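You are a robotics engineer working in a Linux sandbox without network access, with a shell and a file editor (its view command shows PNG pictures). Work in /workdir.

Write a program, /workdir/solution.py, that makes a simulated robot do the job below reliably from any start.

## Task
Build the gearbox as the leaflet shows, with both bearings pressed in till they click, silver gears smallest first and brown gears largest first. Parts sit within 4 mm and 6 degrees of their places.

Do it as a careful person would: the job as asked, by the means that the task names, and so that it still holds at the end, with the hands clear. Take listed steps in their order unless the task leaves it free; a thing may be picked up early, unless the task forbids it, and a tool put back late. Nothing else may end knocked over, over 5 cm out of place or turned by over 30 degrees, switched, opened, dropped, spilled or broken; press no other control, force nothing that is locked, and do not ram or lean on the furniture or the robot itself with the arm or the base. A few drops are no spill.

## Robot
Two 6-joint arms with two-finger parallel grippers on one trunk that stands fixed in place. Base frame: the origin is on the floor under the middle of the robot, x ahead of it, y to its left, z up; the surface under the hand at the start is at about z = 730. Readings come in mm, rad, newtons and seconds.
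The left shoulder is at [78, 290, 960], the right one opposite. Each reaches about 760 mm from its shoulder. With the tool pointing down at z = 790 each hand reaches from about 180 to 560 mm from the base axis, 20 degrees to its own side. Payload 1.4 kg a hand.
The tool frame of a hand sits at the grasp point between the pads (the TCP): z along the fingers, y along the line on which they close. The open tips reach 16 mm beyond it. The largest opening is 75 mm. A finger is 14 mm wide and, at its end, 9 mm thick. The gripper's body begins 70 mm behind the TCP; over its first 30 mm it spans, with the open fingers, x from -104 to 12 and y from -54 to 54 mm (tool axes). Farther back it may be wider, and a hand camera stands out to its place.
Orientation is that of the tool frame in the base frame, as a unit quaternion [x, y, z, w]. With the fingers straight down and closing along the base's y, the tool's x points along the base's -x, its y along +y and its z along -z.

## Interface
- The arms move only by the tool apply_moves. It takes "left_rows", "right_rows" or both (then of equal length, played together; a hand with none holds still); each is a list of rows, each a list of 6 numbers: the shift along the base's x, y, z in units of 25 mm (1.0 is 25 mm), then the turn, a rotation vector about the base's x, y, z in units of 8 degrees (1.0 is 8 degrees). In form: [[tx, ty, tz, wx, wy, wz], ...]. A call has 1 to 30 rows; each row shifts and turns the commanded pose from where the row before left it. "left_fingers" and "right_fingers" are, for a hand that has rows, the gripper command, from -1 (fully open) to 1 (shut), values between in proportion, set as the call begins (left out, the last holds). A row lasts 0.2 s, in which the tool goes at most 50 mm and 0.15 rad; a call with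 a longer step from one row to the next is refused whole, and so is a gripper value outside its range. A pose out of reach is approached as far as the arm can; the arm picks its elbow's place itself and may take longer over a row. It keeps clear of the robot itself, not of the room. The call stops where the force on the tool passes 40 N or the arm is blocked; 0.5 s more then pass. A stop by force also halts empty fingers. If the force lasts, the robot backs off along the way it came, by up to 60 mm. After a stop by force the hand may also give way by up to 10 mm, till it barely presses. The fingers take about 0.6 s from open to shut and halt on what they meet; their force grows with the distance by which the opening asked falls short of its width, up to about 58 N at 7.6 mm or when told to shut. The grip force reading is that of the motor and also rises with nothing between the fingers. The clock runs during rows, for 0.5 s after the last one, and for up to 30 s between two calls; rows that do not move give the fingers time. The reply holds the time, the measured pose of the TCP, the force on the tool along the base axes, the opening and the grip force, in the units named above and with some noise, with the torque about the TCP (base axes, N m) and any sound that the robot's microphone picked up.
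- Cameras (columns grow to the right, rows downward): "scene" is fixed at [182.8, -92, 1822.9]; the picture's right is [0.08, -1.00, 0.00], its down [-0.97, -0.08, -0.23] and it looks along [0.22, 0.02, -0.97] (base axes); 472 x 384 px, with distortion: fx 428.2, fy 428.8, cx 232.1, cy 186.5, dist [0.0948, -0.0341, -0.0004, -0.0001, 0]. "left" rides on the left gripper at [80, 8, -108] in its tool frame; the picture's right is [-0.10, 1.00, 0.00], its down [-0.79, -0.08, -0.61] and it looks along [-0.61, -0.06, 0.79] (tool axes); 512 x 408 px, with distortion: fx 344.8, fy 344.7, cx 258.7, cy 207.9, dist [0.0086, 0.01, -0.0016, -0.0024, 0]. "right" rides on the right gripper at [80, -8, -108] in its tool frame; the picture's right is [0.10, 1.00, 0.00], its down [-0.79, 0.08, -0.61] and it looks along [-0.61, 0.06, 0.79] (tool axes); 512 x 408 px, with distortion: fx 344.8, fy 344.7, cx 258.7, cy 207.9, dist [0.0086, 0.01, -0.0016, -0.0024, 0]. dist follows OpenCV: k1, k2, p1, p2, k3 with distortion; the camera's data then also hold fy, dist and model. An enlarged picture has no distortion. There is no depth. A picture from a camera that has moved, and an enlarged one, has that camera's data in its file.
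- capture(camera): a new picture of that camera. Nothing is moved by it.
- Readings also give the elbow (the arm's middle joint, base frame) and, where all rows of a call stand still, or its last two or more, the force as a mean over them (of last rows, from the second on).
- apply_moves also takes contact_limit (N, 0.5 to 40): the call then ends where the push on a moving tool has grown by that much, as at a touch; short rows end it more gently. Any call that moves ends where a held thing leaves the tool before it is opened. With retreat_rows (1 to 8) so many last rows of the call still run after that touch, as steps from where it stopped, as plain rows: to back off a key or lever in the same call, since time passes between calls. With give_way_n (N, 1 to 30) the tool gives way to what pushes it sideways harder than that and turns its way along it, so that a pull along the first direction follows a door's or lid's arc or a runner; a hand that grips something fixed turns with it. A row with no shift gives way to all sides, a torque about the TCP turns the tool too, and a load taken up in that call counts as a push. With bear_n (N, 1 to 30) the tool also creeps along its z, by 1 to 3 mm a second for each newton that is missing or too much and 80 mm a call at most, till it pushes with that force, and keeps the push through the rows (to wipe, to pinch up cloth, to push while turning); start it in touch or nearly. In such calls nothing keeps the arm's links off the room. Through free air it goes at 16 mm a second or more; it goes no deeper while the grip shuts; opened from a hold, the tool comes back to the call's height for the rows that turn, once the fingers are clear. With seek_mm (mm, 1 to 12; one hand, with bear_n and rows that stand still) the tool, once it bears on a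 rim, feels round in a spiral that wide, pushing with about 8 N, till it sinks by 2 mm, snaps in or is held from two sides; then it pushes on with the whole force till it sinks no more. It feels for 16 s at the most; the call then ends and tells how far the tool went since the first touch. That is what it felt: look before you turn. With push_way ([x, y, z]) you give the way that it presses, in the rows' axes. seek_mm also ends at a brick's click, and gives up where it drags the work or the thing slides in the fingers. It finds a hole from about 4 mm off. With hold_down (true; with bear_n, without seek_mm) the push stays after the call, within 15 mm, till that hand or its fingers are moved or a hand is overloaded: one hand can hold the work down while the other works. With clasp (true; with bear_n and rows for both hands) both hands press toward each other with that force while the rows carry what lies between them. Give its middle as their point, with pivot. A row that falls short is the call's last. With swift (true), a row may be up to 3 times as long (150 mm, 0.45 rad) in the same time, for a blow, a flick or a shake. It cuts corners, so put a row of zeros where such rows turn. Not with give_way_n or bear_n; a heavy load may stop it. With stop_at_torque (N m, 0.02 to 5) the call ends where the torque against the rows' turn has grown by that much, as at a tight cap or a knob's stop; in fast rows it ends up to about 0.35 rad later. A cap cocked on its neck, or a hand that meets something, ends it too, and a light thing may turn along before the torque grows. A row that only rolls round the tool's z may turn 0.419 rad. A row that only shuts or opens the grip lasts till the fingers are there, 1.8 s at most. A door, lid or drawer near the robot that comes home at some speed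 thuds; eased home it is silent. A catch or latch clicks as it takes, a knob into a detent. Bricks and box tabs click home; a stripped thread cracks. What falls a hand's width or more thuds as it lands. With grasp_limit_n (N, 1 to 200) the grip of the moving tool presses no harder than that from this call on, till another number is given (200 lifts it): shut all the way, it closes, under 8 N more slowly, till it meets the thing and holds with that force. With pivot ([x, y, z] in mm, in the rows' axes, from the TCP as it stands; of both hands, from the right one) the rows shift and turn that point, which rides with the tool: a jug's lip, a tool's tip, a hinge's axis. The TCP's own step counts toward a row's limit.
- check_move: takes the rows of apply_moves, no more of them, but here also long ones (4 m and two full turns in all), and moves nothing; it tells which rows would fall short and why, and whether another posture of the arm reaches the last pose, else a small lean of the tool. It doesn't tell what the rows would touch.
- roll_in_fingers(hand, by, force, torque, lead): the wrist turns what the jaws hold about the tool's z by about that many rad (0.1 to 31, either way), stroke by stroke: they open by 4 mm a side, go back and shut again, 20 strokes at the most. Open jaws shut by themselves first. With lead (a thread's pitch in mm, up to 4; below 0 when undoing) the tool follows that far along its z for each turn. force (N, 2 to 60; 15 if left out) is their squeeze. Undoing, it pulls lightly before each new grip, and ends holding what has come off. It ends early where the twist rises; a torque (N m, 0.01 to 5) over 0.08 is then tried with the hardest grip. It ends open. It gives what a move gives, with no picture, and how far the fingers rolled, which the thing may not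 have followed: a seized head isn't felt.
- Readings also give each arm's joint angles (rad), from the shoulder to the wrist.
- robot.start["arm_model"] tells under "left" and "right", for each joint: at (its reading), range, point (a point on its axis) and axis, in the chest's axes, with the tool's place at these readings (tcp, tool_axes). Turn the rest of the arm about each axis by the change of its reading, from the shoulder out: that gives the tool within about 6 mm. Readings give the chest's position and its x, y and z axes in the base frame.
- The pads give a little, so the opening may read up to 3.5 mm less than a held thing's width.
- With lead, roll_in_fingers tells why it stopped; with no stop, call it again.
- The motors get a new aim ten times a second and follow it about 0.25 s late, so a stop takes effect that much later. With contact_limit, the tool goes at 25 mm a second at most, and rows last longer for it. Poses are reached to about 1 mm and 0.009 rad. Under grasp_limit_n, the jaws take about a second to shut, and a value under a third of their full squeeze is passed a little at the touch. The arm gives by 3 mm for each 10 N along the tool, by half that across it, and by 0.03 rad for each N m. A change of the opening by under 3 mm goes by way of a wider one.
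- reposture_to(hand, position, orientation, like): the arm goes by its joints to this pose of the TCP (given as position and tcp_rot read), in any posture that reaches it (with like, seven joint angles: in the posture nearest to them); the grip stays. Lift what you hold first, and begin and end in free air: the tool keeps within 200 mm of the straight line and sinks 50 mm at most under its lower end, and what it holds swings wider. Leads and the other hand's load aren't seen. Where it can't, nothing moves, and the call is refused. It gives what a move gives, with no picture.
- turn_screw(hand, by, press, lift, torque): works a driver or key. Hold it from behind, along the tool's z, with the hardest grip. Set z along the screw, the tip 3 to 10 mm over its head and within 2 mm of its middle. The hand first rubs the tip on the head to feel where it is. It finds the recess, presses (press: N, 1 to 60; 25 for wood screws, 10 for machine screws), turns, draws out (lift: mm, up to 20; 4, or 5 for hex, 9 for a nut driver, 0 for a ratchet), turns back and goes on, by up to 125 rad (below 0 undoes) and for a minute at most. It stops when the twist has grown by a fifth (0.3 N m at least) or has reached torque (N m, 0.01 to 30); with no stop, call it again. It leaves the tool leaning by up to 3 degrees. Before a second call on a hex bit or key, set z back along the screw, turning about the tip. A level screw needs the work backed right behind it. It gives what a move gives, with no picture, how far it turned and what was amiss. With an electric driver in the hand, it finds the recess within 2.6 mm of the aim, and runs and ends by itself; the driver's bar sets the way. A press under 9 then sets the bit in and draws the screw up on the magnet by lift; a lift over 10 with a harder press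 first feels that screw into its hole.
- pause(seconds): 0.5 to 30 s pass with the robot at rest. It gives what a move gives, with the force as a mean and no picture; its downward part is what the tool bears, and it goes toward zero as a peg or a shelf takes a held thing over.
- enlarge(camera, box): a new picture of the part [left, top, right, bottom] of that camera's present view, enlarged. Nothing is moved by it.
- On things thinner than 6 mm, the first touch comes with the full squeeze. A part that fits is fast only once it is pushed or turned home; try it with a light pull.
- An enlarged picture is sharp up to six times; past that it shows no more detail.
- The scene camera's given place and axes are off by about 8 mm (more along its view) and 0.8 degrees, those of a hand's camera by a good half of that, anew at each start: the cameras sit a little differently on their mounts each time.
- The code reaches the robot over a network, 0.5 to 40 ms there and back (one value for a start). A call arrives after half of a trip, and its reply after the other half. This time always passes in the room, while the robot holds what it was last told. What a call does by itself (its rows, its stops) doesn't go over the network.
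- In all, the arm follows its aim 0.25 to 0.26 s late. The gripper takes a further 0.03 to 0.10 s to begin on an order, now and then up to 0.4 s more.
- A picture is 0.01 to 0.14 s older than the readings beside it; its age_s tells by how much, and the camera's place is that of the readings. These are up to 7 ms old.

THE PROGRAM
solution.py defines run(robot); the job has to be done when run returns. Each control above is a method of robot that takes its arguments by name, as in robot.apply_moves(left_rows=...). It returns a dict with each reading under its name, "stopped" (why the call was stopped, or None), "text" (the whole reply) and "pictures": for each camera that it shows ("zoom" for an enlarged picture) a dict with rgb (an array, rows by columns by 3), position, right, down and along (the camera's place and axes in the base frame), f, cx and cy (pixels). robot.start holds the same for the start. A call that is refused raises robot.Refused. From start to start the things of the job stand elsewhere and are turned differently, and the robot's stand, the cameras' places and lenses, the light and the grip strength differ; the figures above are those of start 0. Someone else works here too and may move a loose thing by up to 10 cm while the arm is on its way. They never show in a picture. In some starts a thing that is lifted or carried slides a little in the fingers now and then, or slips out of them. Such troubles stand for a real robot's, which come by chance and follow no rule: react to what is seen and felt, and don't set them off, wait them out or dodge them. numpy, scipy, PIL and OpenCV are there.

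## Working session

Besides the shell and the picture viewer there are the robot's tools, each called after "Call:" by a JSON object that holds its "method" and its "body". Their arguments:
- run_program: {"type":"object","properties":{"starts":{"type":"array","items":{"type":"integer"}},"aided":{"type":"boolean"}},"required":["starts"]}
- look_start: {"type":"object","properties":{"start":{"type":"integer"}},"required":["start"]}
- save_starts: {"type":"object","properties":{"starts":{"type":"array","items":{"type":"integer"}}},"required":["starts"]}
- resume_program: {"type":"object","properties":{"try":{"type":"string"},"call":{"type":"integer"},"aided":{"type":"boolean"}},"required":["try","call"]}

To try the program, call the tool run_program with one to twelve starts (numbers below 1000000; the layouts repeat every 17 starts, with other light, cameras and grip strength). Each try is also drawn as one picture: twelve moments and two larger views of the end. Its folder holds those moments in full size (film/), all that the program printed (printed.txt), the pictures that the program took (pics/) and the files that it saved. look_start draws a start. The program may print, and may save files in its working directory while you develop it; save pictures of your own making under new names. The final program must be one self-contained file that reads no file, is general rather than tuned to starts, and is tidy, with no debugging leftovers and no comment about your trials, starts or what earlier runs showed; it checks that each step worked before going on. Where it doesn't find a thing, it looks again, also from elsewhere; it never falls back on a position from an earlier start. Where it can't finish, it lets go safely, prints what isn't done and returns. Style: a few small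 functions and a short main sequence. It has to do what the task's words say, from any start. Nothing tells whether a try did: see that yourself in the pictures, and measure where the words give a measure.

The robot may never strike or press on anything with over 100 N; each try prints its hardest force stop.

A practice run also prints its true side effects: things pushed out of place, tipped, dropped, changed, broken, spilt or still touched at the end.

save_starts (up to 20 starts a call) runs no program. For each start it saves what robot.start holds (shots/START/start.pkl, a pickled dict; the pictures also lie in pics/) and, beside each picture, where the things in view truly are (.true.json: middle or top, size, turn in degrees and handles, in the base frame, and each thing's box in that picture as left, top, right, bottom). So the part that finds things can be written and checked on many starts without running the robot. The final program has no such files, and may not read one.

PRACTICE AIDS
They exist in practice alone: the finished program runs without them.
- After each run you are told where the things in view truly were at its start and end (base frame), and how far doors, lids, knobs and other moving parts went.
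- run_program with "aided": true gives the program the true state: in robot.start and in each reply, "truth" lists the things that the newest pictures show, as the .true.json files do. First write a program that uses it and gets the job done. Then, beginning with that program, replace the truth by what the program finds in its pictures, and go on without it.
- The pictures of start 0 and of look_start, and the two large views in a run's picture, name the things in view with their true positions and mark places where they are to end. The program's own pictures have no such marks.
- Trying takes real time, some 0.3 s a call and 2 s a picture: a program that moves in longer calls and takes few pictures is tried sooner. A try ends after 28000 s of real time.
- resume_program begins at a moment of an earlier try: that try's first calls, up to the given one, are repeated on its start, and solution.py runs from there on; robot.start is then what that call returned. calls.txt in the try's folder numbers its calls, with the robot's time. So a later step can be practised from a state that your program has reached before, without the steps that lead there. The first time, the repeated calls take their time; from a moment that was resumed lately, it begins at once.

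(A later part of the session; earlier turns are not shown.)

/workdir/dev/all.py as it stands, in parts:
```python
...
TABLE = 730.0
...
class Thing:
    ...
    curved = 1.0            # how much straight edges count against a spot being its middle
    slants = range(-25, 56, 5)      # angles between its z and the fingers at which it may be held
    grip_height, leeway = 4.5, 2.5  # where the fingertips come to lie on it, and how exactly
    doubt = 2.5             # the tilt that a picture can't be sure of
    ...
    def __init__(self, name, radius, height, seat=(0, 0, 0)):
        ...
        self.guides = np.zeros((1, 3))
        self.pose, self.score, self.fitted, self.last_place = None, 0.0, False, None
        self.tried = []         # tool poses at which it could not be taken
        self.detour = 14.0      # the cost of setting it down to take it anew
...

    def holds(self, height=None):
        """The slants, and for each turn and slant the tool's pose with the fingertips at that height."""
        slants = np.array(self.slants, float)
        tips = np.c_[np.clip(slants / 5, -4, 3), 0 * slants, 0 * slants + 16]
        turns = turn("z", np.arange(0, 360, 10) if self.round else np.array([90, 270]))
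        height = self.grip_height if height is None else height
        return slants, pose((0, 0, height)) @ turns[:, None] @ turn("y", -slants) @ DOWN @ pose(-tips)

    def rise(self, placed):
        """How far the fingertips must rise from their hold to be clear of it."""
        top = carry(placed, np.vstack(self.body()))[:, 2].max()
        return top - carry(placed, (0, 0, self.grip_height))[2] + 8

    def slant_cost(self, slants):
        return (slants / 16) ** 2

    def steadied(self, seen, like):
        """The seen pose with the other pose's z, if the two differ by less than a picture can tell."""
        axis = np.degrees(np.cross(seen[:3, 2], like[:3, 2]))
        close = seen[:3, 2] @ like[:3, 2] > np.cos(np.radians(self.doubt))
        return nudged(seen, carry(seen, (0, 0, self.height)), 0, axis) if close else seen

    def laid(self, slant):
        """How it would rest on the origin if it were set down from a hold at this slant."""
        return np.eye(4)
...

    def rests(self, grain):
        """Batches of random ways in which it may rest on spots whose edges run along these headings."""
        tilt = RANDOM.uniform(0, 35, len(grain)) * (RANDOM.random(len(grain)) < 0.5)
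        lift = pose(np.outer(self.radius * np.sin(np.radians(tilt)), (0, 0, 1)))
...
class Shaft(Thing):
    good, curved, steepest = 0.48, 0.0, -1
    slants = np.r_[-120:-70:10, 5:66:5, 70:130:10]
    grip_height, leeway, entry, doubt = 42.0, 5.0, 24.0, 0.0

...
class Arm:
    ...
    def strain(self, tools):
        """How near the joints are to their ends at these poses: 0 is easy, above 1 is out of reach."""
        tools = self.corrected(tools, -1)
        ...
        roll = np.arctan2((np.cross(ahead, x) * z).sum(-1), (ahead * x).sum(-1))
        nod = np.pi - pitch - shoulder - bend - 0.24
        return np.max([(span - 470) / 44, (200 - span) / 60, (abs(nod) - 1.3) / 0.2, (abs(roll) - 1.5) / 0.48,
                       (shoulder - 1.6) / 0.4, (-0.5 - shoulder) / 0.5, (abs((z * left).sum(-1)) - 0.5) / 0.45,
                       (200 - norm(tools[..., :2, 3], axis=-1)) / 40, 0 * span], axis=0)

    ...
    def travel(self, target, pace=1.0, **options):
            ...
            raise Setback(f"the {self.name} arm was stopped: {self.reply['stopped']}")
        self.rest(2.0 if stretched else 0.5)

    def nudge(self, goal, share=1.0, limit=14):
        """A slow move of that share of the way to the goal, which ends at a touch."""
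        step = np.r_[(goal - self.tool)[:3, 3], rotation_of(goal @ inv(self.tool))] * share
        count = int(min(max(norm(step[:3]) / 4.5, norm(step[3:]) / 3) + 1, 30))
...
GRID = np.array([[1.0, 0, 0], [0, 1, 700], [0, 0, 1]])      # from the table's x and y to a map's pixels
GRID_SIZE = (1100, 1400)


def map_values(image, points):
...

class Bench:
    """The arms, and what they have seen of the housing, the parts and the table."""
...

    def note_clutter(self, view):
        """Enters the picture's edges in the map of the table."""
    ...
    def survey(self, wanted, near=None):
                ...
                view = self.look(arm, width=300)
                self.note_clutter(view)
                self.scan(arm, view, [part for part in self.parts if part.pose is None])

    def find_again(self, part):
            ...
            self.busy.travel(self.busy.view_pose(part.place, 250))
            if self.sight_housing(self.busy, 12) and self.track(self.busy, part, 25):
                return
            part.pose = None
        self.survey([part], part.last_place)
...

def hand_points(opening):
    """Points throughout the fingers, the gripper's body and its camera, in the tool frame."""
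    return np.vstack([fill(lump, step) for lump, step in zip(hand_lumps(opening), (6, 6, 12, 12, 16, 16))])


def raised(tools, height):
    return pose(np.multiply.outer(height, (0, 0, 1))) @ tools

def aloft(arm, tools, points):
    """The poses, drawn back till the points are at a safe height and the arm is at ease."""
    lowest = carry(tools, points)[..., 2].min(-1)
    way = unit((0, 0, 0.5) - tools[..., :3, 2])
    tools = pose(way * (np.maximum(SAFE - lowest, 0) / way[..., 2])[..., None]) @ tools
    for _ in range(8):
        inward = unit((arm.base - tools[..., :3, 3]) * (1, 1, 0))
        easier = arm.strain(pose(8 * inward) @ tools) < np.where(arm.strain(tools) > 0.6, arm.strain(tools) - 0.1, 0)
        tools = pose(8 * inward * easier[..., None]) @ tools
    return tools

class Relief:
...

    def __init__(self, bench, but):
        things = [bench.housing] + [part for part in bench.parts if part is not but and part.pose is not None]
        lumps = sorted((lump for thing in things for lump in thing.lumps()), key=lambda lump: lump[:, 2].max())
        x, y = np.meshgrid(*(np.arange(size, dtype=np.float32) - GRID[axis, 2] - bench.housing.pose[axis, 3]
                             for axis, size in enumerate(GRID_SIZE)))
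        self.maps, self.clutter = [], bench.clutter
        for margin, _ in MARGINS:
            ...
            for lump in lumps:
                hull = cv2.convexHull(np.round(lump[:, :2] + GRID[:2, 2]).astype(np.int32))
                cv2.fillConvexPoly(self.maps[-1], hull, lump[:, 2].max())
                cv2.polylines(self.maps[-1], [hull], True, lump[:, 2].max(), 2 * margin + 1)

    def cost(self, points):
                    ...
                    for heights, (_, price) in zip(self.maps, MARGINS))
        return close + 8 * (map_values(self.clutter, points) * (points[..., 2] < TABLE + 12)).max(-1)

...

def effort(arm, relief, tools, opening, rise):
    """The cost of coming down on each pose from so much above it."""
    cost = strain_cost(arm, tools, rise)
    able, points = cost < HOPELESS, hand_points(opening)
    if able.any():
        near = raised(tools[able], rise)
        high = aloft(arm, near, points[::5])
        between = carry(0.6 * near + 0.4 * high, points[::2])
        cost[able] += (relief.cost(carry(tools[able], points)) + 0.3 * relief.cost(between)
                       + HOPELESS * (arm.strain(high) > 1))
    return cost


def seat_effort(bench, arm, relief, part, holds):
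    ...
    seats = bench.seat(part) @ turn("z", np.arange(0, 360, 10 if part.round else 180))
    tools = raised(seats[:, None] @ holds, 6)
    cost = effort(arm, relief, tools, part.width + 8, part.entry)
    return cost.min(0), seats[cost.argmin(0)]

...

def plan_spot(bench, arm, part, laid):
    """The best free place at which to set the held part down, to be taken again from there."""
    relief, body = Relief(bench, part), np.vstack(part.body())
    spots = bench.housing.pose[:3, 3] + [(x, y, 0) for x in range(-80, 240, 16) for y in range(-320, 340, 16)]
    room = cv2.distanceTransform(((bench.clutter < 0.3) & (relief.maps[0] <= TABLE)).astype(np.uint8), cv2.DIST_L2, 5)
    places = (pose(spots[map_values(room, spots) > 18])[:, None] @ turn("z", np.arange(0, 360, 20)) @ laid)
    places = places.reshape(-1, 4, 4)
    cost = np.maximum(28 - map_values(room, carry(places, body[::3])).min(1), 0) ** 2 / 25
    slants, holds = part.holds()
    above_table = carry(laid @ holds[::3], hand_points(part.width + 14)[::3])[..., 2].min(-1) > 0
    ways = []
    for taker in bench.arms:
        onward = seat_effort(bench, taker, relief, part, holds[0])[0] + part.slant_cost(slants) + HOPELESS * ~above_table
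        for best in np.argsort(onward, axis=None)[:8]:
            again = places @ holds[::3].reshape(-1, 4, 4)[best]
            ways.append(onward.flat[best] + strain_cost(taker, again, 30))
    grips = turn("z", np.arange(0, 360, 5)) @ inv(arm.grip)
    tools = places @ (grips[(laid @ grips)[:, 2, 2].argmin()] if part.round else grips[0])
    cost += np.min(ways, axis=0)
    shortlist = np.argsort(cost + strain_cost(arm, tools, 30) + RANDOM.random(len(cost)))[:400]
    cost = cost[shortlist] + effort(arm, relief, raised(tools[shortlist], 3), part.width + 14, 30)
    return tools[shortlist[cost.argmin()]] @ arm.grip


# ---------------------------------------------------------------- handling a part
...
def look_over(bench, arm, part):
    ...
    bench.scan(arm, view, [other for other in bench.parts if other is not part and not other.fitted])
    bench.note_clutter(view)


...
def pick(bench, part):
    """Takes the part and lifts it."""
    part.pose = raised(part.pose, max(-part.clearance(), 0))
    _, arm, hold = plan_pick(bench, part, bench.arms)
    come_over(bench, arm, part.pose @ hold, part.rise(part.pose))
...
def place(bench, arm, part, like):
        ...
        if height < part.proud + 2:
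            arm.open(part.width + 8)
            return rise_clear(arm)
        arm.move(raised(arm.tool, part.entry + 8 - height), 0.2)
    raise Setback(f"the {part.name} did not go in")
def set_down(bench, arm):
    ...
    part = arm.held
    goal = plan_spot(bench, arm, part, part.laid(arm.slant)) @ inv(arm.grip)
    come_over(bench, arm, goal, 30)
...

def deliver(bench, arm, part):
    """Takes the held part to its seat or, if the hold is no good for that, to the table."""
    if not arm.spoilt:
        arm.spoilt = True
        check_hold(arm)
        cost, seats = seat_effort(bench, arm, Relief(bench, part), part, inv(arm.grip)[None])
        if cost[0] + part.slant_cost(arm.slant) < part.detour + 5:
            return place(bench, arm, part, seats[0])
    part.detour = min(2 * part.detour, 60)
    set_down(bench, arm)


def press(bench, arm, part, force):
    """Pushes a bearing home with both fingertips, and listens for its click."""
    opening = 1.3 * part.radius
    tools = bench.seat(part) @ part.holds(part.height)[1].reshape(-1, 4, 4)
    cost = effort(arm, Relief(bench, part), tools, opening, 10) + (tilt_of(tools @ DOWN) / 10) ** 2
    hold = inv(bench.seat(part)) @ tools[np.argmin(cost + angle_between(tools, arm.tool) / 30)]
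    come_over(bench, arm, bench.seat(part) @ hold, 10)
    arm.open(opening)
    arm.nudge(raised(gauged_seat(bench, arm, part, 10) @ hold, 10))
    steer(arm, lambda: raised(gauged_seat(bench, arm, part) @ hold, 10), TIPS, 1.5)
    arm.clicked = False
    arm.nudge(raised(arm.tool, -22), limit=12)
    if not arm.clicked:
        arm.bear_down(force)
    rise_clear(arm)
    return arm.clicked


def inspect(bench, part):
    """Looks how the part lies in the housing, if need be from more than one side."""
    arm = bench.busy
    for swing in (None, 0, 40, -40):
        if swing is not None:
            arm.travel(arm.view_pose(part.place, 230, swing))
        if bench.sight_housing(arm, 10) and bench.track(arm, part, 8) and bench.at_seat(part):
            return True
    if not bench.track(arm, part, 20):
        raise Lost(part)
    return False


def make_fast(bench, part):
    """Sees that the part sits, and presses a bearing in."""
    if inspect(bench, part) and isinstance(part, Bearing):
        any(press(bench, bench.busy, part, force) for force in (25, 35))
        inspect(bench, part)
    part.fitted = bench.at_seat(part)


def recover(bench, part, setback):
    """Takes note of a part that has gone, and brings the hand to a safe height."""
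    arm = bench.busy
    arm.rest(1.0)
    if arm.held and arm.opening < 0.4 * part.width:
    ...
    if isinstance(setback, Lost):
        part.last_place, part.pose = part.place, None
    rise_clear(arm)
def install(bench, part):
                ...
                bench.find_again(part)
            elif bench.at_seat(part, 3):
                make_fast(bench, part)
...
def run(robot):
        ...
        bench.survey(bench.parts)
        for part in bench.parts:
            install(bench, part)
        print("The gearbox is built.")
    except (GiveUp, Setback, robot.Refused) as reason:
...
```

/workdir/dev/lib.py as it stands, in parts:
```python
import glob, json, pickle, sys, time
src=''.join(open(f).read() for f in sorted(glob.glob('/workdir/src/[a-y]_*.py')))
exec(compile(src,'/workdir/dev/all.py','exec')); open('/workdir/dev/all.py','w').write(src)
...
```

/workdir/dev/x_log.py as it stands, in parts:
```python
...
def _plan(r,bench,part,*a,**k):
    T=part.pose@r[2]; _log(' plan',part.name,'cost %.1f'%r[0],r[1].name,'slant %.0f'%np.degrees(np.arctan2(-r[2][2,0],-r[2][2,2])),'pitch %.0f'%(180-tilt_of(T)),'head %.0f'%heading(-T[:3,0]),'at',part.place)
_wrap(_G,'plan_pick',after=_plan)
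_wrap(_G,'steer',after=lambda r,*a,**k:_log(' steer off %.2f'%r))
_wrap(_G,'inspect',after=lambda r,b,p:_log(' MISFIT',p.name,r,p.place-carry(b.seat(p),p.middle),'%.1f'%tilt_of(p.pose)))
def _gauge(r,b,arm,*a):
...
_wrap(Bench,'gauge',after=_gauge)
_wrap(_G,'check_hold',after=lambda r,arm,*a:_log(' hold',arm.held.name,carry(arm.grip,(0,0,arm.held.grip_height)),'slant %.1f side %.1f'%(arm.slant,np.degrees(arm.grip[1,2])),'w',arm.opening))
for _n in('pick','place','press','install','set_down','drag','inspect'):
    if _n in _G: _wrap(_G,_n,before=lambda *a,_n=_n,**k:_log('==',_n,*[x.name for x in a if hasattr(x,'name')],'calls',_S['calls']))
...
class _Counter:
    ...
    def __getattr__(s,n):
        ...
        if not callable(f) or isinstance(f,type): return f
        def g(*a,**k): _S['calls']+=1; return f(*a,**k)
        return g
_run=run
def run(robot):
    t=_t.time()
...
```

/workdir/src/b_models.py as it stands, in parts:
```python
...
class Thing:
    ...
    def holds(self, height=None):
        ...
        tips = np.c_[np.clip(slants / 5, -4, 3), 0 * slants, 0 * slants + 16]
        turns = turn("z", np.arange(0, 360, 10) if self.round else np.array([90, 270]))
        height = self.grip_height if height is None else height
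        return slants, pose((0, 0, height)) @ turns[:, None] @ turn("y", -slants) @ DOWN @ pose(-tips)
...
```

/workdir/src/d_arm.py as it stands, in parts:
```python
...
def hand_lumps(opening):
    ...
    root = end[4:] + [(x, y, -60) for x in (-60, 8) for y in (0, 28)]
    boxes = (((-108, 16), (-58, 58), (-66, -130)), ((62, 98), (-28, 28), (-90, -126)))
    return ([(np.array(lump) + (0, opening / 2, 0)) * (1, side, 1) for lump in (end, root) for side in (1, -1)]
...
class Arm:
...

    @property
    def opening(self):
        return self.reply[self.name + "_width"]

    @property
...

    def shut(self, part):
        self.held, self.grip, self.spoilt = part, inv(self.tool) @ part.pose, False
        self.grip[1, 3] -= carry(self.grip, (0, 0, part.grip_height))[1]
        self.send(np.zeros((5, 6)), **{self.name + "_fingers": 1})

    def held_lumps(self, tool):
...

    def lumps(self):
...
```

View /workdir/dev/t.png

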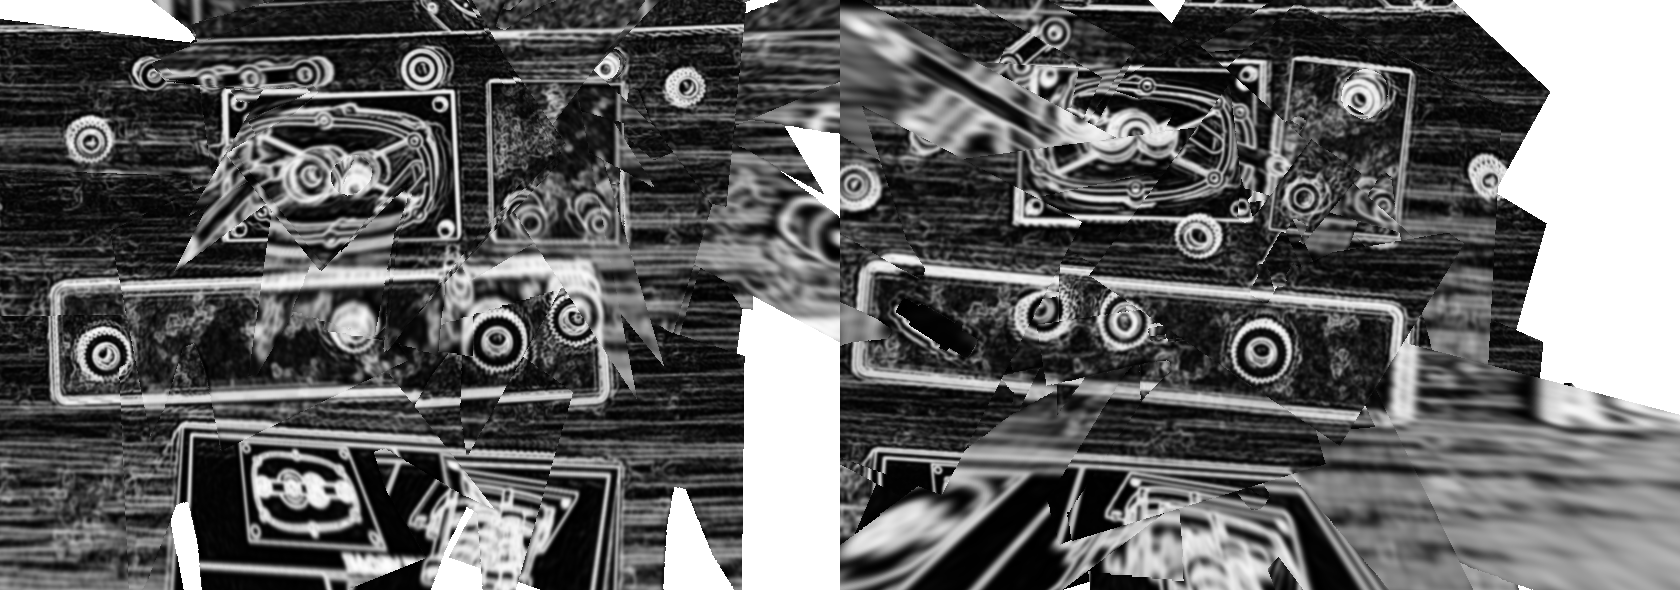

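```bash
cd /workdir; cat > dev/ed.py <<'E'
def sub(f,a,b,n=1):
    p=[g for g in __import__('glob').glob('/workdir/src/'+f+'_*.py')][0] if len(f)==1 else f
    s=open(p).read(); assert a in s,(f,a); open(p,'w').write(s.replace(a,b) if n==0 else s.replace(a,b,n))
def func(f,name,new):
    """replace a whole function/method"""
    import re
    p=[g for g in __import__('glob').glob('/workdir/src/'+f+'_*.py')][0]; s=open(p).read()
    m=re.search(r'^( *)def '+name+r'\(',s,re.M); ind=m[1]
    e=re.search(r'\n+(?= {0,%d}\S)'%len(ind),s[m.end():]); end=m.end()+e.start() if e else len(s.rstrip('\n'))
    if new.strip(): s=s[:m.start()]+new.strip('\n')+s[end:]
    else: s=s[:m.start()].rstrip('\n')+s[end:]
    open(p,'w').write(s)
E
cd dev; python3 - <<'E'
from ed import *
func('e','note_clutter','''
    def note_clutter(self, view, middle, radius):
        """Enters the picture's strong edges round this point in the map of the table."""
        to_picture = (view.lens @ inv(view.camera) @ pose((0, 0, TABLE + 6)))[:, [0, 1, 3]] @ inv(GRID)
        layers = np.dstack([cv2.GaussianBlur(view.field[..., 2] ** 10, (0, 0), 1), view.shown])
        layers = cv2.warpPerspective(layers, to_picture, GRID_SIZE, flags=cv2.INTER_LINEAR | cv2.WARP_INVERSE_MAP)
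        fresh = (layers[..., 1] > 0.9) & (np.hypot(GRID_X - middle[0], GRID_Y - middle[1]) < radius)
        self.clutter[fresh] = cv2.dilate(layers[..., 0], np.ones((5, 5)))[fresh]
''')
sub('e','GRID_SIZE = (1100, 1400)\n','GRID_SIZE = (1100, 1400)\nGRID_X, GRID_Y = np.meshgrid(*(np.arange(size, dtype=np.float32) - GRID[axis, 2] for axis, size in enumerate(GRID_SIZE)))\n')
sub('e','self.note_clutter(view)\n                self.scan','self.note_clutter(view, cell, 160)\n                self.scan')
sub('f','''        x, y = np.meshgrid(*(np.arange(size, dtype=np.float32) - GRID[axis, 2] - bench.housing.pose[axis, 3]
                             for axis, size in enumerate(GRID_SIZE)))
''','''        x, y = GRID_X - bench.housing.place[0], GRID_Y - bench.housing.place[1]
''')
sub('d','''        nod = np.pi - pitch - shoulder - bend - 0.24
''','''        nod = np.pi - pitch - shoulder - bend - 0.24
        beyond = carry(tools, BULK[:, :3])[..., ::2] - SLAB
        gap = (norm(np.maximum(beyond, 0), axis=-1) + np.minimum(beyond.max(-1), 0) - BULK[:, 3]).min(-1)
''')
sub('d','(200 - norm(tools[..., :2, 3], axis=-1)) / 40, 0 * span]','(38 - gap) / 30, 0 * span]')
sub('d','''"""How near the joints are to their ends at these poses: 0 is easy, above 1 is out of reach."""''','''"""How near the joints are to their ends, and the hand to the trunk: 0 is easy, above 1 is out of reach."""''')
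sub('d','''TIPS = ''','''SLAB = (170, 893)           # x and z of the front edge of the trunk, on which the arms stand
BULK = np.array([(x, y, z, 0) for x in (-104, 12) for y in (-54, 54) for z in (-70, -100)]      # the hand, as balls
                + [(80, 0, -108, 0), (80, 0, -135, 0), (-44, 0, -110, 55), (-44, 0, -167, 50)], float)
TIPS = ''')
func('f','aloft','''
def aloft(arm, tools, points):
    """The poses, raised till the points are at a safe height, and drawn back as suits the arm and its camera."""
    lift = np.maximum(SAFE - carry(tools, points)[..., 2].min(-1, keepdims=True), 0)
    back, inward = tools[..., :3, 2] * (-1, -1, 0), unit((arm.base - tools[..., :3, 3]) * (1, 1, 0))
    options = np.array([pose(lift * ((0, 0, 1) + slope * back) + pull * inward) @ tools
                        for pull in (0, 20, 40, 60) for slope in (0.8, 0.4, 0)])
    best = np.maximum(arm.strain(options), 0.6).argmin(0)
    return np.take_along_axis(options, best[None, ..., None, None], 0)[0]
''')
func('f','effort','''
def effort(arm, relief, tools, opening, rise):
    """The cost of coming down on each pose from so much above it."""
    cost = strain_cost(arm, tools, rise)
    able, points = cost < HOPELESS, hand_points(opening)
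    if able.any():
        near = raised(tools[able], rise)
        high = aloft(arm, near, points[::5])
        between = 0.6 * near + 0.4 * high
        cost[able] += (relief.cost(carry(tools[able], points)) + 0.3 * relief.cost(carry(between, points[::2]))
                       + HOPELESS * (np.maximum(arm.strain(high), arm.strain(between)) > 1))
    return cost
''')
func('f','hand_points','''
def hand_points(opening):
    """Points throughout the fingers and their way in, the gripper's body and its camera, in the tool frame."""
    way_in = [(x, side * (opening / 2 - 4), 16) for x in (-6, 0, 6) for side in (1, -1)]
    return np.vstack([fill(lump, step) for lump, step in zip(hand_lumps(opening), (6, 6, 12, 12, 16, 16))] + [way_in])
''')
sub('f','close + 8 * (map_values','close + 10 * (map_values')
sub('g','    bench.note_clutter(view)\n','''    bench.note_clutter(view, part.place, part.size + 70)
    cv2.fillConvexPoly(bench.clutter, footprint(np.vstack(part.lumps())), 0)
''')
sub('f','hull = cv2.convexHull(np.round(lump[:, :2] + GRID[:2, 2]).astype(np.int32))\n                cv2.fillConvexPoly(self.maps[-1], hull,','cv2.fillConvexPoly(self.maps[-1], footprint(lump),')
sub('f','[hull], True','[footprint(lump)], True')
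sub('e','''class Bench:''','''def footprint(lump):
    return cv2.convexHull(np.round(lump[:, :2] + GRID[:2, 2]).astype(np.int32))


class Bench:''')
sub('b','''np.arange(0, 360, 10) if self.round else np.array([90, 270]))
''','''np.arange(0, 360, 10)) if self.round else (
            turn("z", np.tile([90, 270], 3)) @ turn("x", np.repeat([0, 10, -10], 2)))
''')
sub('b','turns = turn("z", np.arange(0, 360, 10)) if self.round else (\n','turns = turn("z", np.arange(0, 360, 10)) if self.round else (\n')
sub('d','''        self.rest(2.0 if stretched else 0.5)
''','''        self.rest(2.0 if stretched else 0.5)
        if norm((target - self.tool)[:3, 3]) > 25:
            self.move(target, 0.5 * pace)
            self.rest(1.0)
''')
E
grep -n "turns = " -A1 ../src/b_models.py
cat > c5.py <<'E'
from lib import *
class R: 
    def __init__(s,l): s.start=pickle.load(open(f'/workdir/shots/{l}/start.pkl','rb'))
ims=[]
for s in(5,10):
    b=Bench(R(s))
    for n in range(5,32):
        if os.path.exists(f'/workdir/runs/018_start{s}/v/{n}.fit') if (os:=__import__('os')) else 0: continue
        v=unpack(pickle.load(open(f'/workdir/runs/018_start{s}/v/{n}.pkl','rb')))
        if v.f<520: continue
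        b.note_clutter(v,v.on_plane(np.array([[256,204.]]),730)[0],160)
    ims.append((b.clutter*255).astype(np.uint8)[280:1120,170:760].T)
cv2.imwrite('t.png',np.hstack(ims))
E
python3 c5.py
```

```text
63:        turns = turn("z", np.arange(0, 360, 10)) if self.round else (
64-            turn("z", np.tile([90, 270], 3)) @ turn("x", np.repeat([0, 10, -10], 2)))
```

View /workdir/dev/t.png

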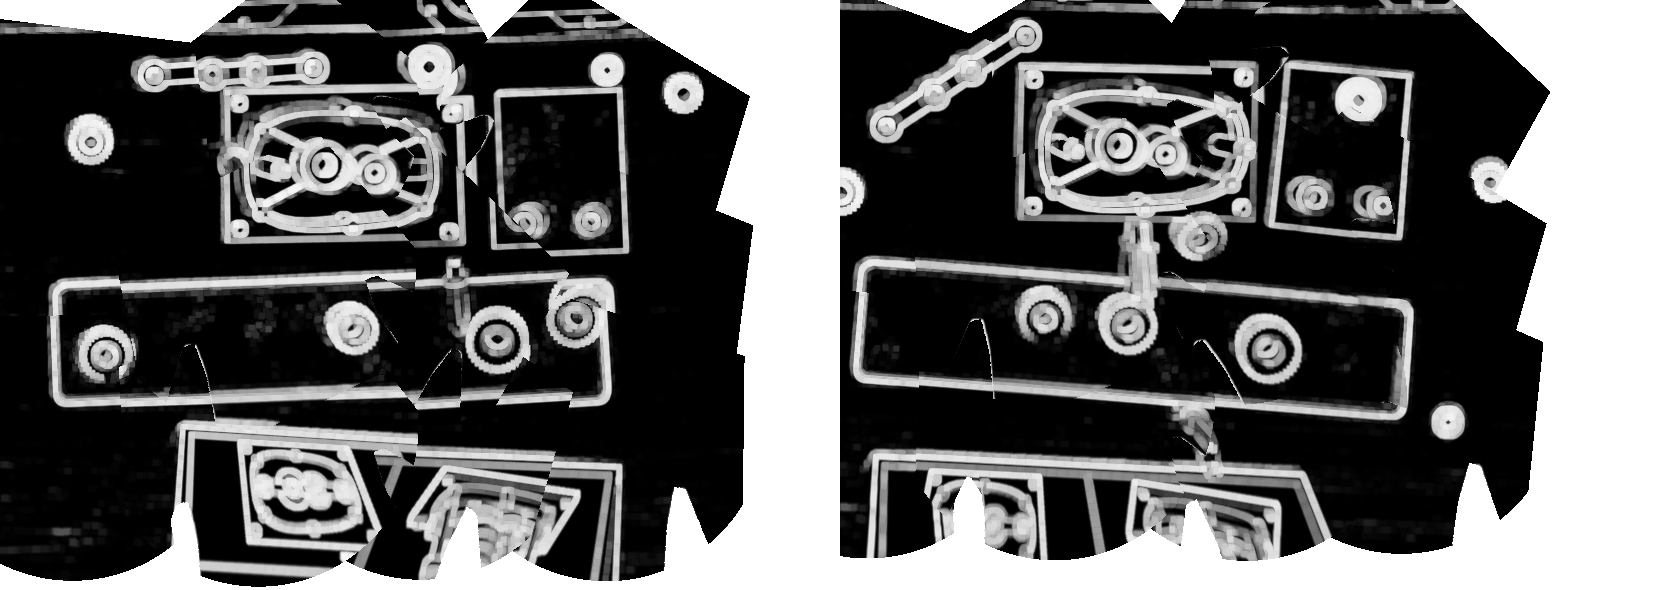

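```bash
cd /workdir/dev; python3 - <<'E'
from ed import *
sub('e','view.field[..., 2] ** 10,','view.field[..., 2] ** 10 * view.shown,')
func('e','at_seat','''
    def off_seat(self, part):
        """How far from its place the part was last seen: under 1 it sits, under 3 it is nearly in."""
        return max(norm(part.place - carry(self.seat(part), part.middle)) / 3, tilt_of(part.pose) / 5)
''')
func('g','inspect','''
def inspect(bench, part):
    """Looks how the part lies in the housing, if need be from several sides. Tells how far off it is."""
    arm, offs = bench.busy, []
    for swing in (None, 0, 40, -40):
        if swing is not None:
            arm.travel(arm.view_pose(part.place, 230, swing))
        if bench.sight_housing(arm, 10) and (bench.track(arm, part, 8) or bench.track(arm, part, 20)):
            offs.append(bench.off_seat(part))
            if offs[-1] < 1 or offs[-1] > 1.6 or len(offs) == 2:
                return offs[-1]
    raise Lost(part)
''')
func('g','make_fast','''
def make_fast(bench, part):
    """Sees that the part sits. A bearing is first pressed in till it clicks."""
    off = inspect(bench, part)
    for force in (25, 35) if isinstance(part, Bearing) else ():
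        if off < 4:
            clicked = press(bench, bench.busy, part, force)
            off = inspect(bench, part)
            if clicked and off < 1:
                break
    part.fitted, part.placed = off < 1, False
''')
sub('g','''            elif bench.at_seat(part, 3):''','''            elif part.placed:''')
sub('g','''            arm.open(part.width + 8)
''','''            arm.open(part.width + 8)
            part.placed = True
''')
sub('g','part.last_place, part.pose = part.place, None','part.last_place, part.pose, part.placed = part.place, None, False')
sub('e','''self.track(self.busy, part, 25):
                return''','''self.track(self.busy, part, 25):
                part.placed = True
                return''')
sub('b','''        self.pose, self.score, self.fitted, self.last_place = None, 0.0, False, None
''','''        self.pose, self.score, self.last_place = None, 0.0, None
        self.placed = self.fitted = False       # let go at its seat; seen to sit there
''')
func('g','press','''
def press(bench, arm, part, force):
    """Pushes a bearing home with both fingertips, one of them on its high side, and listens for its click."""
    opening, seat = 1.3 * part.radius, bench.seat(part)
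    tools = seat @ part.holds(part.height)[1].reshape(-1, 4, 4)
    cost = effort(arm, Relief(bench, part), tools, opening, 10) + (tilt_of(tools @ DOWN) / 10) ** 2
    cost += angle_between(tools, arm.tool) / 30 + 60 * abs(tools[:, :2, 0] @ part.pose[:2, 2])
    hold = inv(seat) @ tools[cost.argmin()]
    come_over(bench, arm, seat @ hold, 12)
    arm.open(opening)
    arm.nudge(raised(gauged_seat(bench, arm, part, 10) @ hold, 12))
    steer(arm, lambda: raised(gauged_seat(bench, arm, part) @ hold, 12), TIPS, 1.5)
    arm.clicked = False
    arm.nudge(raised(arm.tool, -24), limit=12)
    if not arm.clicked:
        arm.bear_down(force)
    rise_clear(arm)
    return arm.clicked
''')
s=open('x_log.py').read()
s=s.replace("_log(' MISFIT',p.name,r,","_log(' MISFIT',p.name,r<1,")
s=s.replace("_run=run\n",'''def _save(bench,*a,**k):
    th=lambda p:{k:v for k,v in p.__dict__.items() if k in('pose','score','last_place','placed','fitted','tried','detour')}
    ar=lambda a:{k:(v.name if k=='held' and v else v) for k,v in a.__dict__.items() if k not in('robot','reply')}
    _os.makedirs('st',exist_ok=True)
    _pk.dump(dict(parts=[th(p) for p in bench.parts],housing=bench.housing.pose,arms=[ar(a) for a in bench.arms],busy=bench.busy.name,clutter=cv2.imencode('.png',(bench.clutter*255).astype(np.uint8))[1]),open('st/%d_%.1f.pkl'%(_S['calls'],_S['rt']),'wb'))
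for _n in('pick','deliver','make_fast'): _wrap(_G,_n,before=_save)
_binit=Bench.__init__
def _resume(b,robot):
    if robot.start['time']<1: return _binit(b,robot)
    import glob
    f=sorted(glob.glob('/workdir/runs/*_start%s*/st/*_%.1f.pkl'%(_os.getcwd().split('start')[-1].split('_')[0].split('/')[0] if 'start' in _os.getcwd() else '',robot.start['time'])))[-1]; D=_pk.load(open(f,'rb')); _log('RESUME',f)
    b.housing,b.parts=Housing(),leaflet_parts(); b.housing.pose=D['housing']; b.arms=[]; b.clutter=cv2.imdecode(D['clutter'],0).astype(np.float32)/255
    for p,d in zip(b.parts,D['parts']): p.__dict__.update(d)
    for d in D['arms']:
        a=Arm.__new__(Arm); a.__dict__.update(d); a.robot=robot; a.held={p.name:p for p in b.parts}.get(a.held); b.arms.append(a)
    r=robot.pause(seconds=.5); _S['calls']+=int(f.split('/')[-1].split('_')[0])
    for a in b.arms: a.note(r)
    b.busy=[a for a in b.arms if a.name==D['busy']][0]; _S['bench']=b; _fh,_sv=b.find_housing,b.survey
    b.find_housing=lambda arm:None; b.survey=lambda w,*a:None if w is b.parts else _sv(w,*a)
Bench.__init__=_resume
_install=install
def install(bench,part):
    if not part.fitted: _install(bench,part)
    if part.name==STOP_AFTER: raise GiveUp('dev stop')
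STOP_AFTER=None
_run=run
''').replace("def g(*a,**k): _S['calls']+=1; return f(*a,**k)","def g(*a,**k): _S['calls']+=1; r=f(*a,**k); _S['rt']=r.get('time',_S.get('rt')); return r")
s=s.replace("'drag','inspect')","'drag','inspect','deliver','make_fast')")
open('x_log.py','w').write(s)
E
cat > c6.py <<'E'
from lib import *
class R: 
    def __init__(s,l): s.start=pickle.load(open(f'/workdir/shots/{l}/start.pkl','rb'))
HX={}
for L in (map(int,sys.argv[1:]) if len(sys.argv)>1 else range(17)):
    b=Bench(R(L)); b.clutter[:]=0; T=truth(L)
    ref=T.get('black spring cap') or None
    if ref: h=np.array(ref['centre'][:2])+(-65,-465)
    else:
        c=[t for t in T.values() if 'drain' in t['name']]; h=np.array(c[0]['centre'][:2])+(-65,502) if c else None
    if h is None: print(L,'no housing',list(T)); continue
    b.housing.pose=pose((*h,730))
    for p in b.parts:
        if p.name not in T: continue
        t=T[p.name]; Rr=turn('z',t['yaw']+(90 if p.name=='bridge' else 0))@turn('y',t['tilt'] if p.name!='bridge' else 0)
        p.pose=pose(t['centre'])@Rr@pose(-p.middle)
    out=[]; t0=time.time()
    for p in b.parts:
        if p.pose is not None:
            p.pose=raised(p.pose,max(-p.clearance(),0))
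            c,arm,hold=plan_pick(b,p,b.arms); on=seat_effort(b,arm,Relief(b,p),p,hold[None])[0][0]; sl=np.degrees(np.arctan2(-hold[2,0],-hold[2,2]))
            if c>14 or on+p.slant_cost(sl)>14: out.append(f"{p.name}{p.place.round().astype(int).tolist()} t{tilt_of(p.pose):.0f} {c:.0f}/{on:.0f} {arm.name[0]} s{sl:.0f}")
        p.pose=b.seat(p); p.fitted=True
    print(L,h,'; '.join(out))
E
python3 c6.py
```

```text
0 [375.  -5.] 
1 [ 375. -105.] 
2 [325.  95.] large silver gear[227, 121, 736] t0 120/2 l s-10
3 [375.  -5.] 
4 [325.  45.] medium brown gear[220, 88, 736] t0 120/2 l s-10
5 [325. -55.] large bearing[226, 32, 736] t0 37/0 r s-15; silver shaft[450, 55, 746] t101 16/790 l s-100; bridge[231, -162, 736] t0 121/2 r s-10
6 no housing ['silver shaft', 'small silver gear', 'medium silver gear', 'large silver gear', 'brown shaft', 'large brown gear', 'medium brown gear', 'small brown gear', 'bridge', 'small bearing', 'large bearing', 'shaft block', 'long gear tray', 'cork clutch disc']
7 [425. -55.] small bearing[347, -117, 741] t33 120/0 r s10
8 [425. -55.] medium silver gear[724, -264, 736] t0 17/2 r s45
9 [375. -55.] 
10 [ 325. -105.] brown shaft[441, -100, 746] t79 15/117 r s-80
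11 [ 475. -105.] small bearing[548, -31, 742] t0 15/0 r s25; brown shaft[397, 229, 742] t94 14/117 l s90; large brown gear[666, -8, 740] t0 17/2 l s50; small brown gear[757, -365, 736] t0 131/2 r s50
12 [375.  -5.] 
13 [425. -55.] medium silver gear[718, -234, 736] t0 15/2 r s45
14 [325. -55.] small bearing[413, -108, 738] t18 117/0 l s-10; silver shaft[430, -49, 747] t86 16/310 r s-90; medium brown gear[226, 48, 736] t0 119/2 r s-15; bridge[285, -189, 736] t0 123/2 l s0
15 [375.  -5.] 
16 [ 325. -105.] brown shaft[229, 81, 769] t0 14/0 r s40
```

```bash
cd /workdir/dev; python3 - <<'E'
from ed import *
func('b','holds','''
    def holds(self, height=None):
        """For each turn and each way of holding it, the tool's pose with the fingertips at that height."""
        slants, offsets = np.array(self.ways(), float).T
        tips = np.c_[np.clip(slants / 5, -4, 3), 0 * slants, 0 * slants + 16]
        places = np.c_[offsets, 0 * slants, 0 * slants + (height or self.grip_height)]
        return self.turns()[:, None] @ pose(places) @ turn("y", -slants) @ DOWN @ pose(-tips)

    def turns(self):
        return turn("z", np.arange(0, 360, 10))

    def ways(self):
        """The slant between its z and the fingers, and how far past its middle the fingertips lie."""
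        return [(slant, 0) for slant in range(-30, 51, 5)] + [(50, -0.35 * self.radius)]

    def measure(self, holds):
        """The slant and the offset of these holds."""
        slants = np.degrees(np.arctan2(-holds[..., 2, 0], -holds[..., 2, 2]))
        return slants, norm(carry(holds, (0, 0, 16))[..., :2], axis=-1)
''')
func('b','slant_cost','''
    def hold_cost(self, holds):
        """How ill it would go into its seat from these holds."""
        slants, offsets = self.measure(holds)
        return (slants / 14) ** 2 + (offsets / self.size * 6) ** 2
''')
func('b','slant_cost','''
    def ways(self):
        return [(slant, 0) for slant in np.r_[-120:-70:10, 5:66:5, 70:130:10]]

    def hold_cost(self, holds):
        slants = self.measure(holds)[0]
        return np.where(abs(slants - 33) < 35, np.minimum(((slants - 20) / 8) ** 2, abs(slants) / 12 + 1), HOPELESS)
''')
sub('b','''    slants = range(-25, 56, 5)      # angles between its z and the fingers at which it may be held
''','')
sub('b','''    slants = np.r_[-120:-70:10, 5:66:5, 70:130:10]
''','')
sub('b','''    def rests(self, grain):
        return [turn("z", grain + 90)]
''','''    def turns(self):
        return turn("z", np.tile([90, 270], 3)) @ turn("x", np.repeat([0, 10, -10], 2))

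    def ways(self):
        return [(slant, offset) for slant in range(-30, 46, 5) for offset in (0, 50, -50)]

    def rests(self, grain):
        return [turn("z", grain + 90)]
''')
func('d','slant','')
sub('d','''    @property

    @property
    def tool''','''    @property
    def tool''')
func('d','shut','''
    def shut(self, part):
        """Grips the part, which the pads centre and square."""
        grip = inv(self.tool) @ part.pose
        pinch = carry(grip, (0, 0, part.grip_height))
        square = np.degrees(np.cross(grip[:3, 2], unit(grip[:3, 2] * (1, 0, 1))))
        self.held, self.grip, self.spoilt = part, nudged(grip, pinch, pinch * (0, -1, 0), square), False
        self.send(np.zeros((5, 6)), **{self.name + "_fingers": 1})
''')
sub('d','((62, 98), (-28, 28), (-90, -126))','((64, 96), (-26, 26), (-102, -142))')
sub('b','''    def laid(self, slant):
        """How it would rest on the origin if it were set down from a hold at this slant."""''','''    def laid(self, hold):
        """How it would rest on the origin if it were set down from this hold."""''')
sub('b','''    def laid(self, slant):
        return np.eye(4) if abs(slant) < 48 else''','''    def laid(self, hold):
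        return np.eye(4) if abs(self.measure(hold)[0]) < 48 else''')
sub('g','part.laid(arm.slant)','part.laid(inv(arm.grip))')
sub('g','part.holds(part.height)[1].reshape','part.holds(part.height).reshape')
sub('f','''    def __init__(self, bench, but):
        things = [bench.housing] + [part for part in bench.parts if part is not but and part.pose is not None]
        lumps = sorted((lump for thing in things for lump in thing.lumps()), key=lambda lump: lump[:, 2].max())
''','''    def __init__(self, bench, but, later=False):
        """With later, it is as it will be when the turn of the part that is left out has come."""
        lumps = bench.housing.lumps()
        for index, part in enumerate(bench.parts):
            placed = bench.seat(part) if later and index < bench.parts.index(but) else part.pose
            if part is not but and placed is not None:
                lumps += [carry(placed, lump) for lump in part.body()]
        lumps.sort(key=lambda lump: lump[:, 2].max())
''')
sub('f','''    tools = raised(seats[:, None] @ holds, 6)
    cost = effort(arm, relief, tools, part.width + 8, part.entry)
    return cost.min(0),''','''    cost = effort(arm, relief, raised(seats[:, None] @ holds, 6), part.width + 8, part.entry)
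    return cost.min(0) + part.hold_cost(holds),''')
func('f','plan_pick','''
def plan_pick(bench, part, arms, later=False):
    """The cost, the arm and the hold (the tool's pose in the part's frame) of the best way to take the part.
    A hold in which it can't well go to its seat costs the detour of setting it down and taking it anew."""
    relief, holds, plans = Relief(bench, part, later), part.holds(), []
    tools = raised(part.pose, max(-part.clearance(), 0)) @ holds
    for arm in arms:
        onward = np.minimum(seat_effort(bench, arm, relief, part, holds[0])[0], part.detour)
        cost = (effort(arm, relief, tools, part.width + 14, part.rise(part.pose)) + onward
                + angle_between(tools, arm.tool) / 60 + tilt_of(tools @ DOWN) / 30 + 12 * abs(holds[..., 2, 1]))
        for tool in part.tried:
            cost += 10 * np.exp(-(angle_between(tools, tool) / 25) ** 2 - (norm(part.place - tool[:3, 3]) / 60) ** 2)
        plans.append((cost.min(), arm, holds.reshape(-1, 4, 4)[cost.argmin()]))
    return min(plans, key=lambda plan: plan[0])
''')
func('f','plan_spot','''
def plan_spot(bench, arm, part, laid):
    """The best free place at which to set the held part down, to be taken again from there."""
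    relief, later = Relief(bench, part), Relief(bench, part, True)
    spots = bench.housing.pose[:3, 3] + [(x, y, 0) for x in range(-80, 240, 16) for y in range(-320, 340, 16)]
    room = cv2.distanceTransform(((bench.clutter < 0.3) & (relief.maps[0] <= TABLE)).astype(np.uint8), cv2.DIST_L2, 5)
    places = (pose(spots[map_values(room, spots) > 15])[:, None] @ turn("z", np.arange(0, 360, 20)) @ laid)
    places = places.reshape(-1, 4, 4)
    cost = np.maximum(28 - map_values(room, carry(places, np.vstack(part.body())[::3])).min(1), 0) ** 2 / 25
    holds, ways = part.holds()[::3 if part.round else 1], []
    under_table = carry(laid @ holds, hand_points(part.width + 14)[::3])[..., 2].min(-1) < 1
    for taker in bench.arms:
        onward = seat_effort(bench, taker, later, part, holds[0])[0] + HOPELESS * under_table
        for best in np.argsort(onward, axis=None)[:8]:
            again = places @ holds.reshape(-1, 4, 4)[best]
            ways.append(onward.flat[best] + strain_cost(taker, again, 30))
    grips = turn("z", np.arange(0, 360, 5)) @ inv(arm.grip)
    tools = places @ (grips[(laid @ grips)[:, 2, 2].argmin()] if part.round else grips[0])
    cost += np.min(ways, axis=0)
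    shortlist = np.argsort(cost + strain_cost(arm, tools, 30) + RANDOM.random(len(cost)))[:400]
    cost = cost[shortlist] + effort(arm, later, raised(tools[shortlist], 3), part.width + 14, 30)
    cost += relief.cost(carry(raised(tools[shortlist], 3), hand_points(part.width + 14)))
    return tools[shortlist[cost.argmin()]] @ arm.grip
''')
sub('g','''    part.pose = raised(part.pose, max(-part.clearance(), 0))
    _, arm, hold''','''    part.pose = raised(part.pose, max(-part.clearance(), 0))
    _, arm, hold''')
func('g','deliver','''
def deliver(bench, arm, part):
    """Takes the held part to its seat or, if its turn has not come or the hold is no good, to the table."""
    if not arm.spoilt:
        arm.spoilt = True
        check_hold(arm)
        if not all(other.fitted for other in bench.parts[:bench.parts.index(part)]):
            return set_down(bench, arm)
        cost, seats = seat_effort(bench, arm, Relief(bench, part), part, inv(arm.grip)[None])
        if cost[0] < part.detour + 5:
            return place(bench, arm, part, seats[0])
    part.detour = min(2 * part.detour, 60)
    set_down(bench, arm)
''')
func('g','install','''
def shut_in(bench, part):
    """Whether the part could be taken now, but hardly once the gearbox has grown."""
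    if part.pose is None or norm(part.place - bench.housing.place) > 220:
        return False
    later = plan_pick(bench, part, bench.arms, later=True)[0]
    return later > 25 and later > plan_pick(bench, part, bench.arms)[0] + 8


def work_on(bench, part, done):
    """Does whatever the part needs next, till the hands are empty and it is done."""
    setback = None
    for _ in range(30):
        try:
            if setback:
                setback, _ = None, recover(bench, part, setback)
            if bench.busy.held:
                deliver(bench, bench.busy, part)
            elif done():
                return
            elif part.pose is None:
                bench.find_again(part)
            elif part.placed:
                make_fast(bench, part)
            else:
                pick(bench, part)
        except Setback as trouble:
            print(f"Trying again: {trouble}.")
            setback = trouble
    raise GiveUp(f"the {part.name} could not be brought to its place")
''')
sub('g','''        for part in bench.parts:
            install(bench, part)
''','''        for part in bench.parts[3:]:
            work_on(bench, part, lambda: not shut_in(bench, part))
        for part in bench.parts:
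            work_on(bench, part, lambda: part.fitted)
''')
s=open('x_log.py').read()
s=s.replace("'slant %.1f side %.1f'%(arm.slant,","'slant %.1f side %.1f'%(arm.held.measure(inv(arm.grip))[0],").replace("'press','install',","'press',")
s=s[:s.index('_install=install')]+'''_work=work_on
def work_on(bench,part,done):
    if not part.fitted: _work(bench,part,done)
    if part.name==STOP_AFTER and part.fitted: raise GiveUp('dev stop')
STOP_AFTER=None
_si=shut_in
def shut_in(b,p): return not any(q.fitted or q.placed for q in b.parts) and _si(b,p)
'''+s[s.index('_run=run'):]
s=s.replace("'pitch %.0f'%(180-tilt_of(T))","'off %.0f'%part.measure(r[2])[1],'pitch %.0f'%(180-tilt_of(T))")
open('x_log.py','w').write(s)
s=open('c6.py').read()
s=s.replace("if c>14 or on+p.slant_cost(sl)>14:","if c>14 or on>14:").replace("s{sl:.0f}\"","s{sl:.0f} o{p.measure(hold)[1]:.0f}\"")
s=s.replace("    if h is None:","    if L==6: h=np.array([475.,45])\n    if h is None:")
s=s.replace("        p.pose=pose(t['centre'])","        if 0<t['tilt']<45 and abs(t['centre'][0]-h[0])<95 and abs(t['centre'][1]-h[1])<115: Rr=turn('y',t['tilt']*np.sign(t['centre'][0]-h[0]))\n        p.pose=pose(t['centre'])")
s=s.replace("    out=[]; t0","    print('   shut in:',[(p.name,round(plan_pick(b,p,b.arms)[0])) for p in b.parts[3:] if shut_in(b,p)],end='')\n    out=[]; t0")
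open('c6.py','w').write(s)
E
grep -n "def opening" -A8 ../src/d_arm.py; (python3 c6.py 0 1 2 3 4 5 6 7 > /tmp/a & python3 c6.py 8 9 10 11 12 13 14 15 16 >/tmp/b; wait; cat /tmp/a /tmp/b)
```

```text
46:    def opening(self):
47-        return self.reply[self.name + "_width"]
48-
49-    @property
50-    def tool(self):
51-        return self.corrected(self.read_camera @ inv(self.mount))
52-
53-    def corrected(self, tools, sign=1):
54-        about = tools[..., :3, 3]
   shut in: []0 [375.  -5.] 
   shut in: []1 [ 375. -105.] 
   shut in: [('large silver gear', 24)]2 [325.  95.] large silver gear[227, 121, 736] t0 120/2 l s-10 o2
   shut in: []3 [375.  -5.] 
   shut in: [('medium brown gear', 16)]4 [325.  45.] medium brown gear[220, 88, 736] t0 120/2 l s-10 o2
   shut in: []5 [325. -55.] large bearing[226, 32, 736] t0 32/9 r s40 o2; silver shaft[450, 55, 746] t101 16/890 l s-100 o1; bridge[231, -162, 736] t0 19/29 r s-5 o49
   shut in: []6 [475.  45.] large bearing[454, 24, 743] t22 122/3 l s20 o3; medium silver gear[467, -42, 741] t13 119/2 l s0 o0; large silver gear[548, 68, 740] t0 120/2 l s5 o1
   shut in: []7 [425. -55.] 
   shut in: []8 [425. -55.] medium silver gear[724, -264, 736] t0 17/17 r s50 o5
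   shut in: []9 [375. -55.] 
   shut in: []10 [ 325. -105.] brown shaft[441, -100, 746] t79 15/217 r s-80 o1
   shut in: []11 [ 475. -105.] small bearing[548, -31, 742] t0 17/5 r s25 o3; brown shaft[397, 229, 742] t94 14/217 l s90 o0; large brown gear[666, -8, 740] t0 17/16 l s50 o7; small brown gear[757, -365, 736] t0 27/17 r s50 o5
   shut in: []12 [375.  -5.] small silver gear[631, -44, 736] t0 15/12 r s40 o2
   shut in: []13 [425. -55.] medium silver gear[718, -234, 736] t0 17/17 r s50 o5
   shut in: [('medium brown gear', 28)]14 [325. -55.] silver shaft[430, -49, 747] t86 16/410 r s-90 o0; medium brown gear[226, 48, 736] t0 38/10 r s40 o2; bridge[285, -189, 736] t0 29/2 r s-5 o1
   shut in: []15 [375.  -5.] large bearing[615, 134, 743] t22 15/11 l s45 o2
   shut in: []16 [ 325. -105.] large bearing[235, -28, 741] t14 23/10 r s-30 o3; brown shaft[229, 81, 769] t0 14/5 r s40 o2
```

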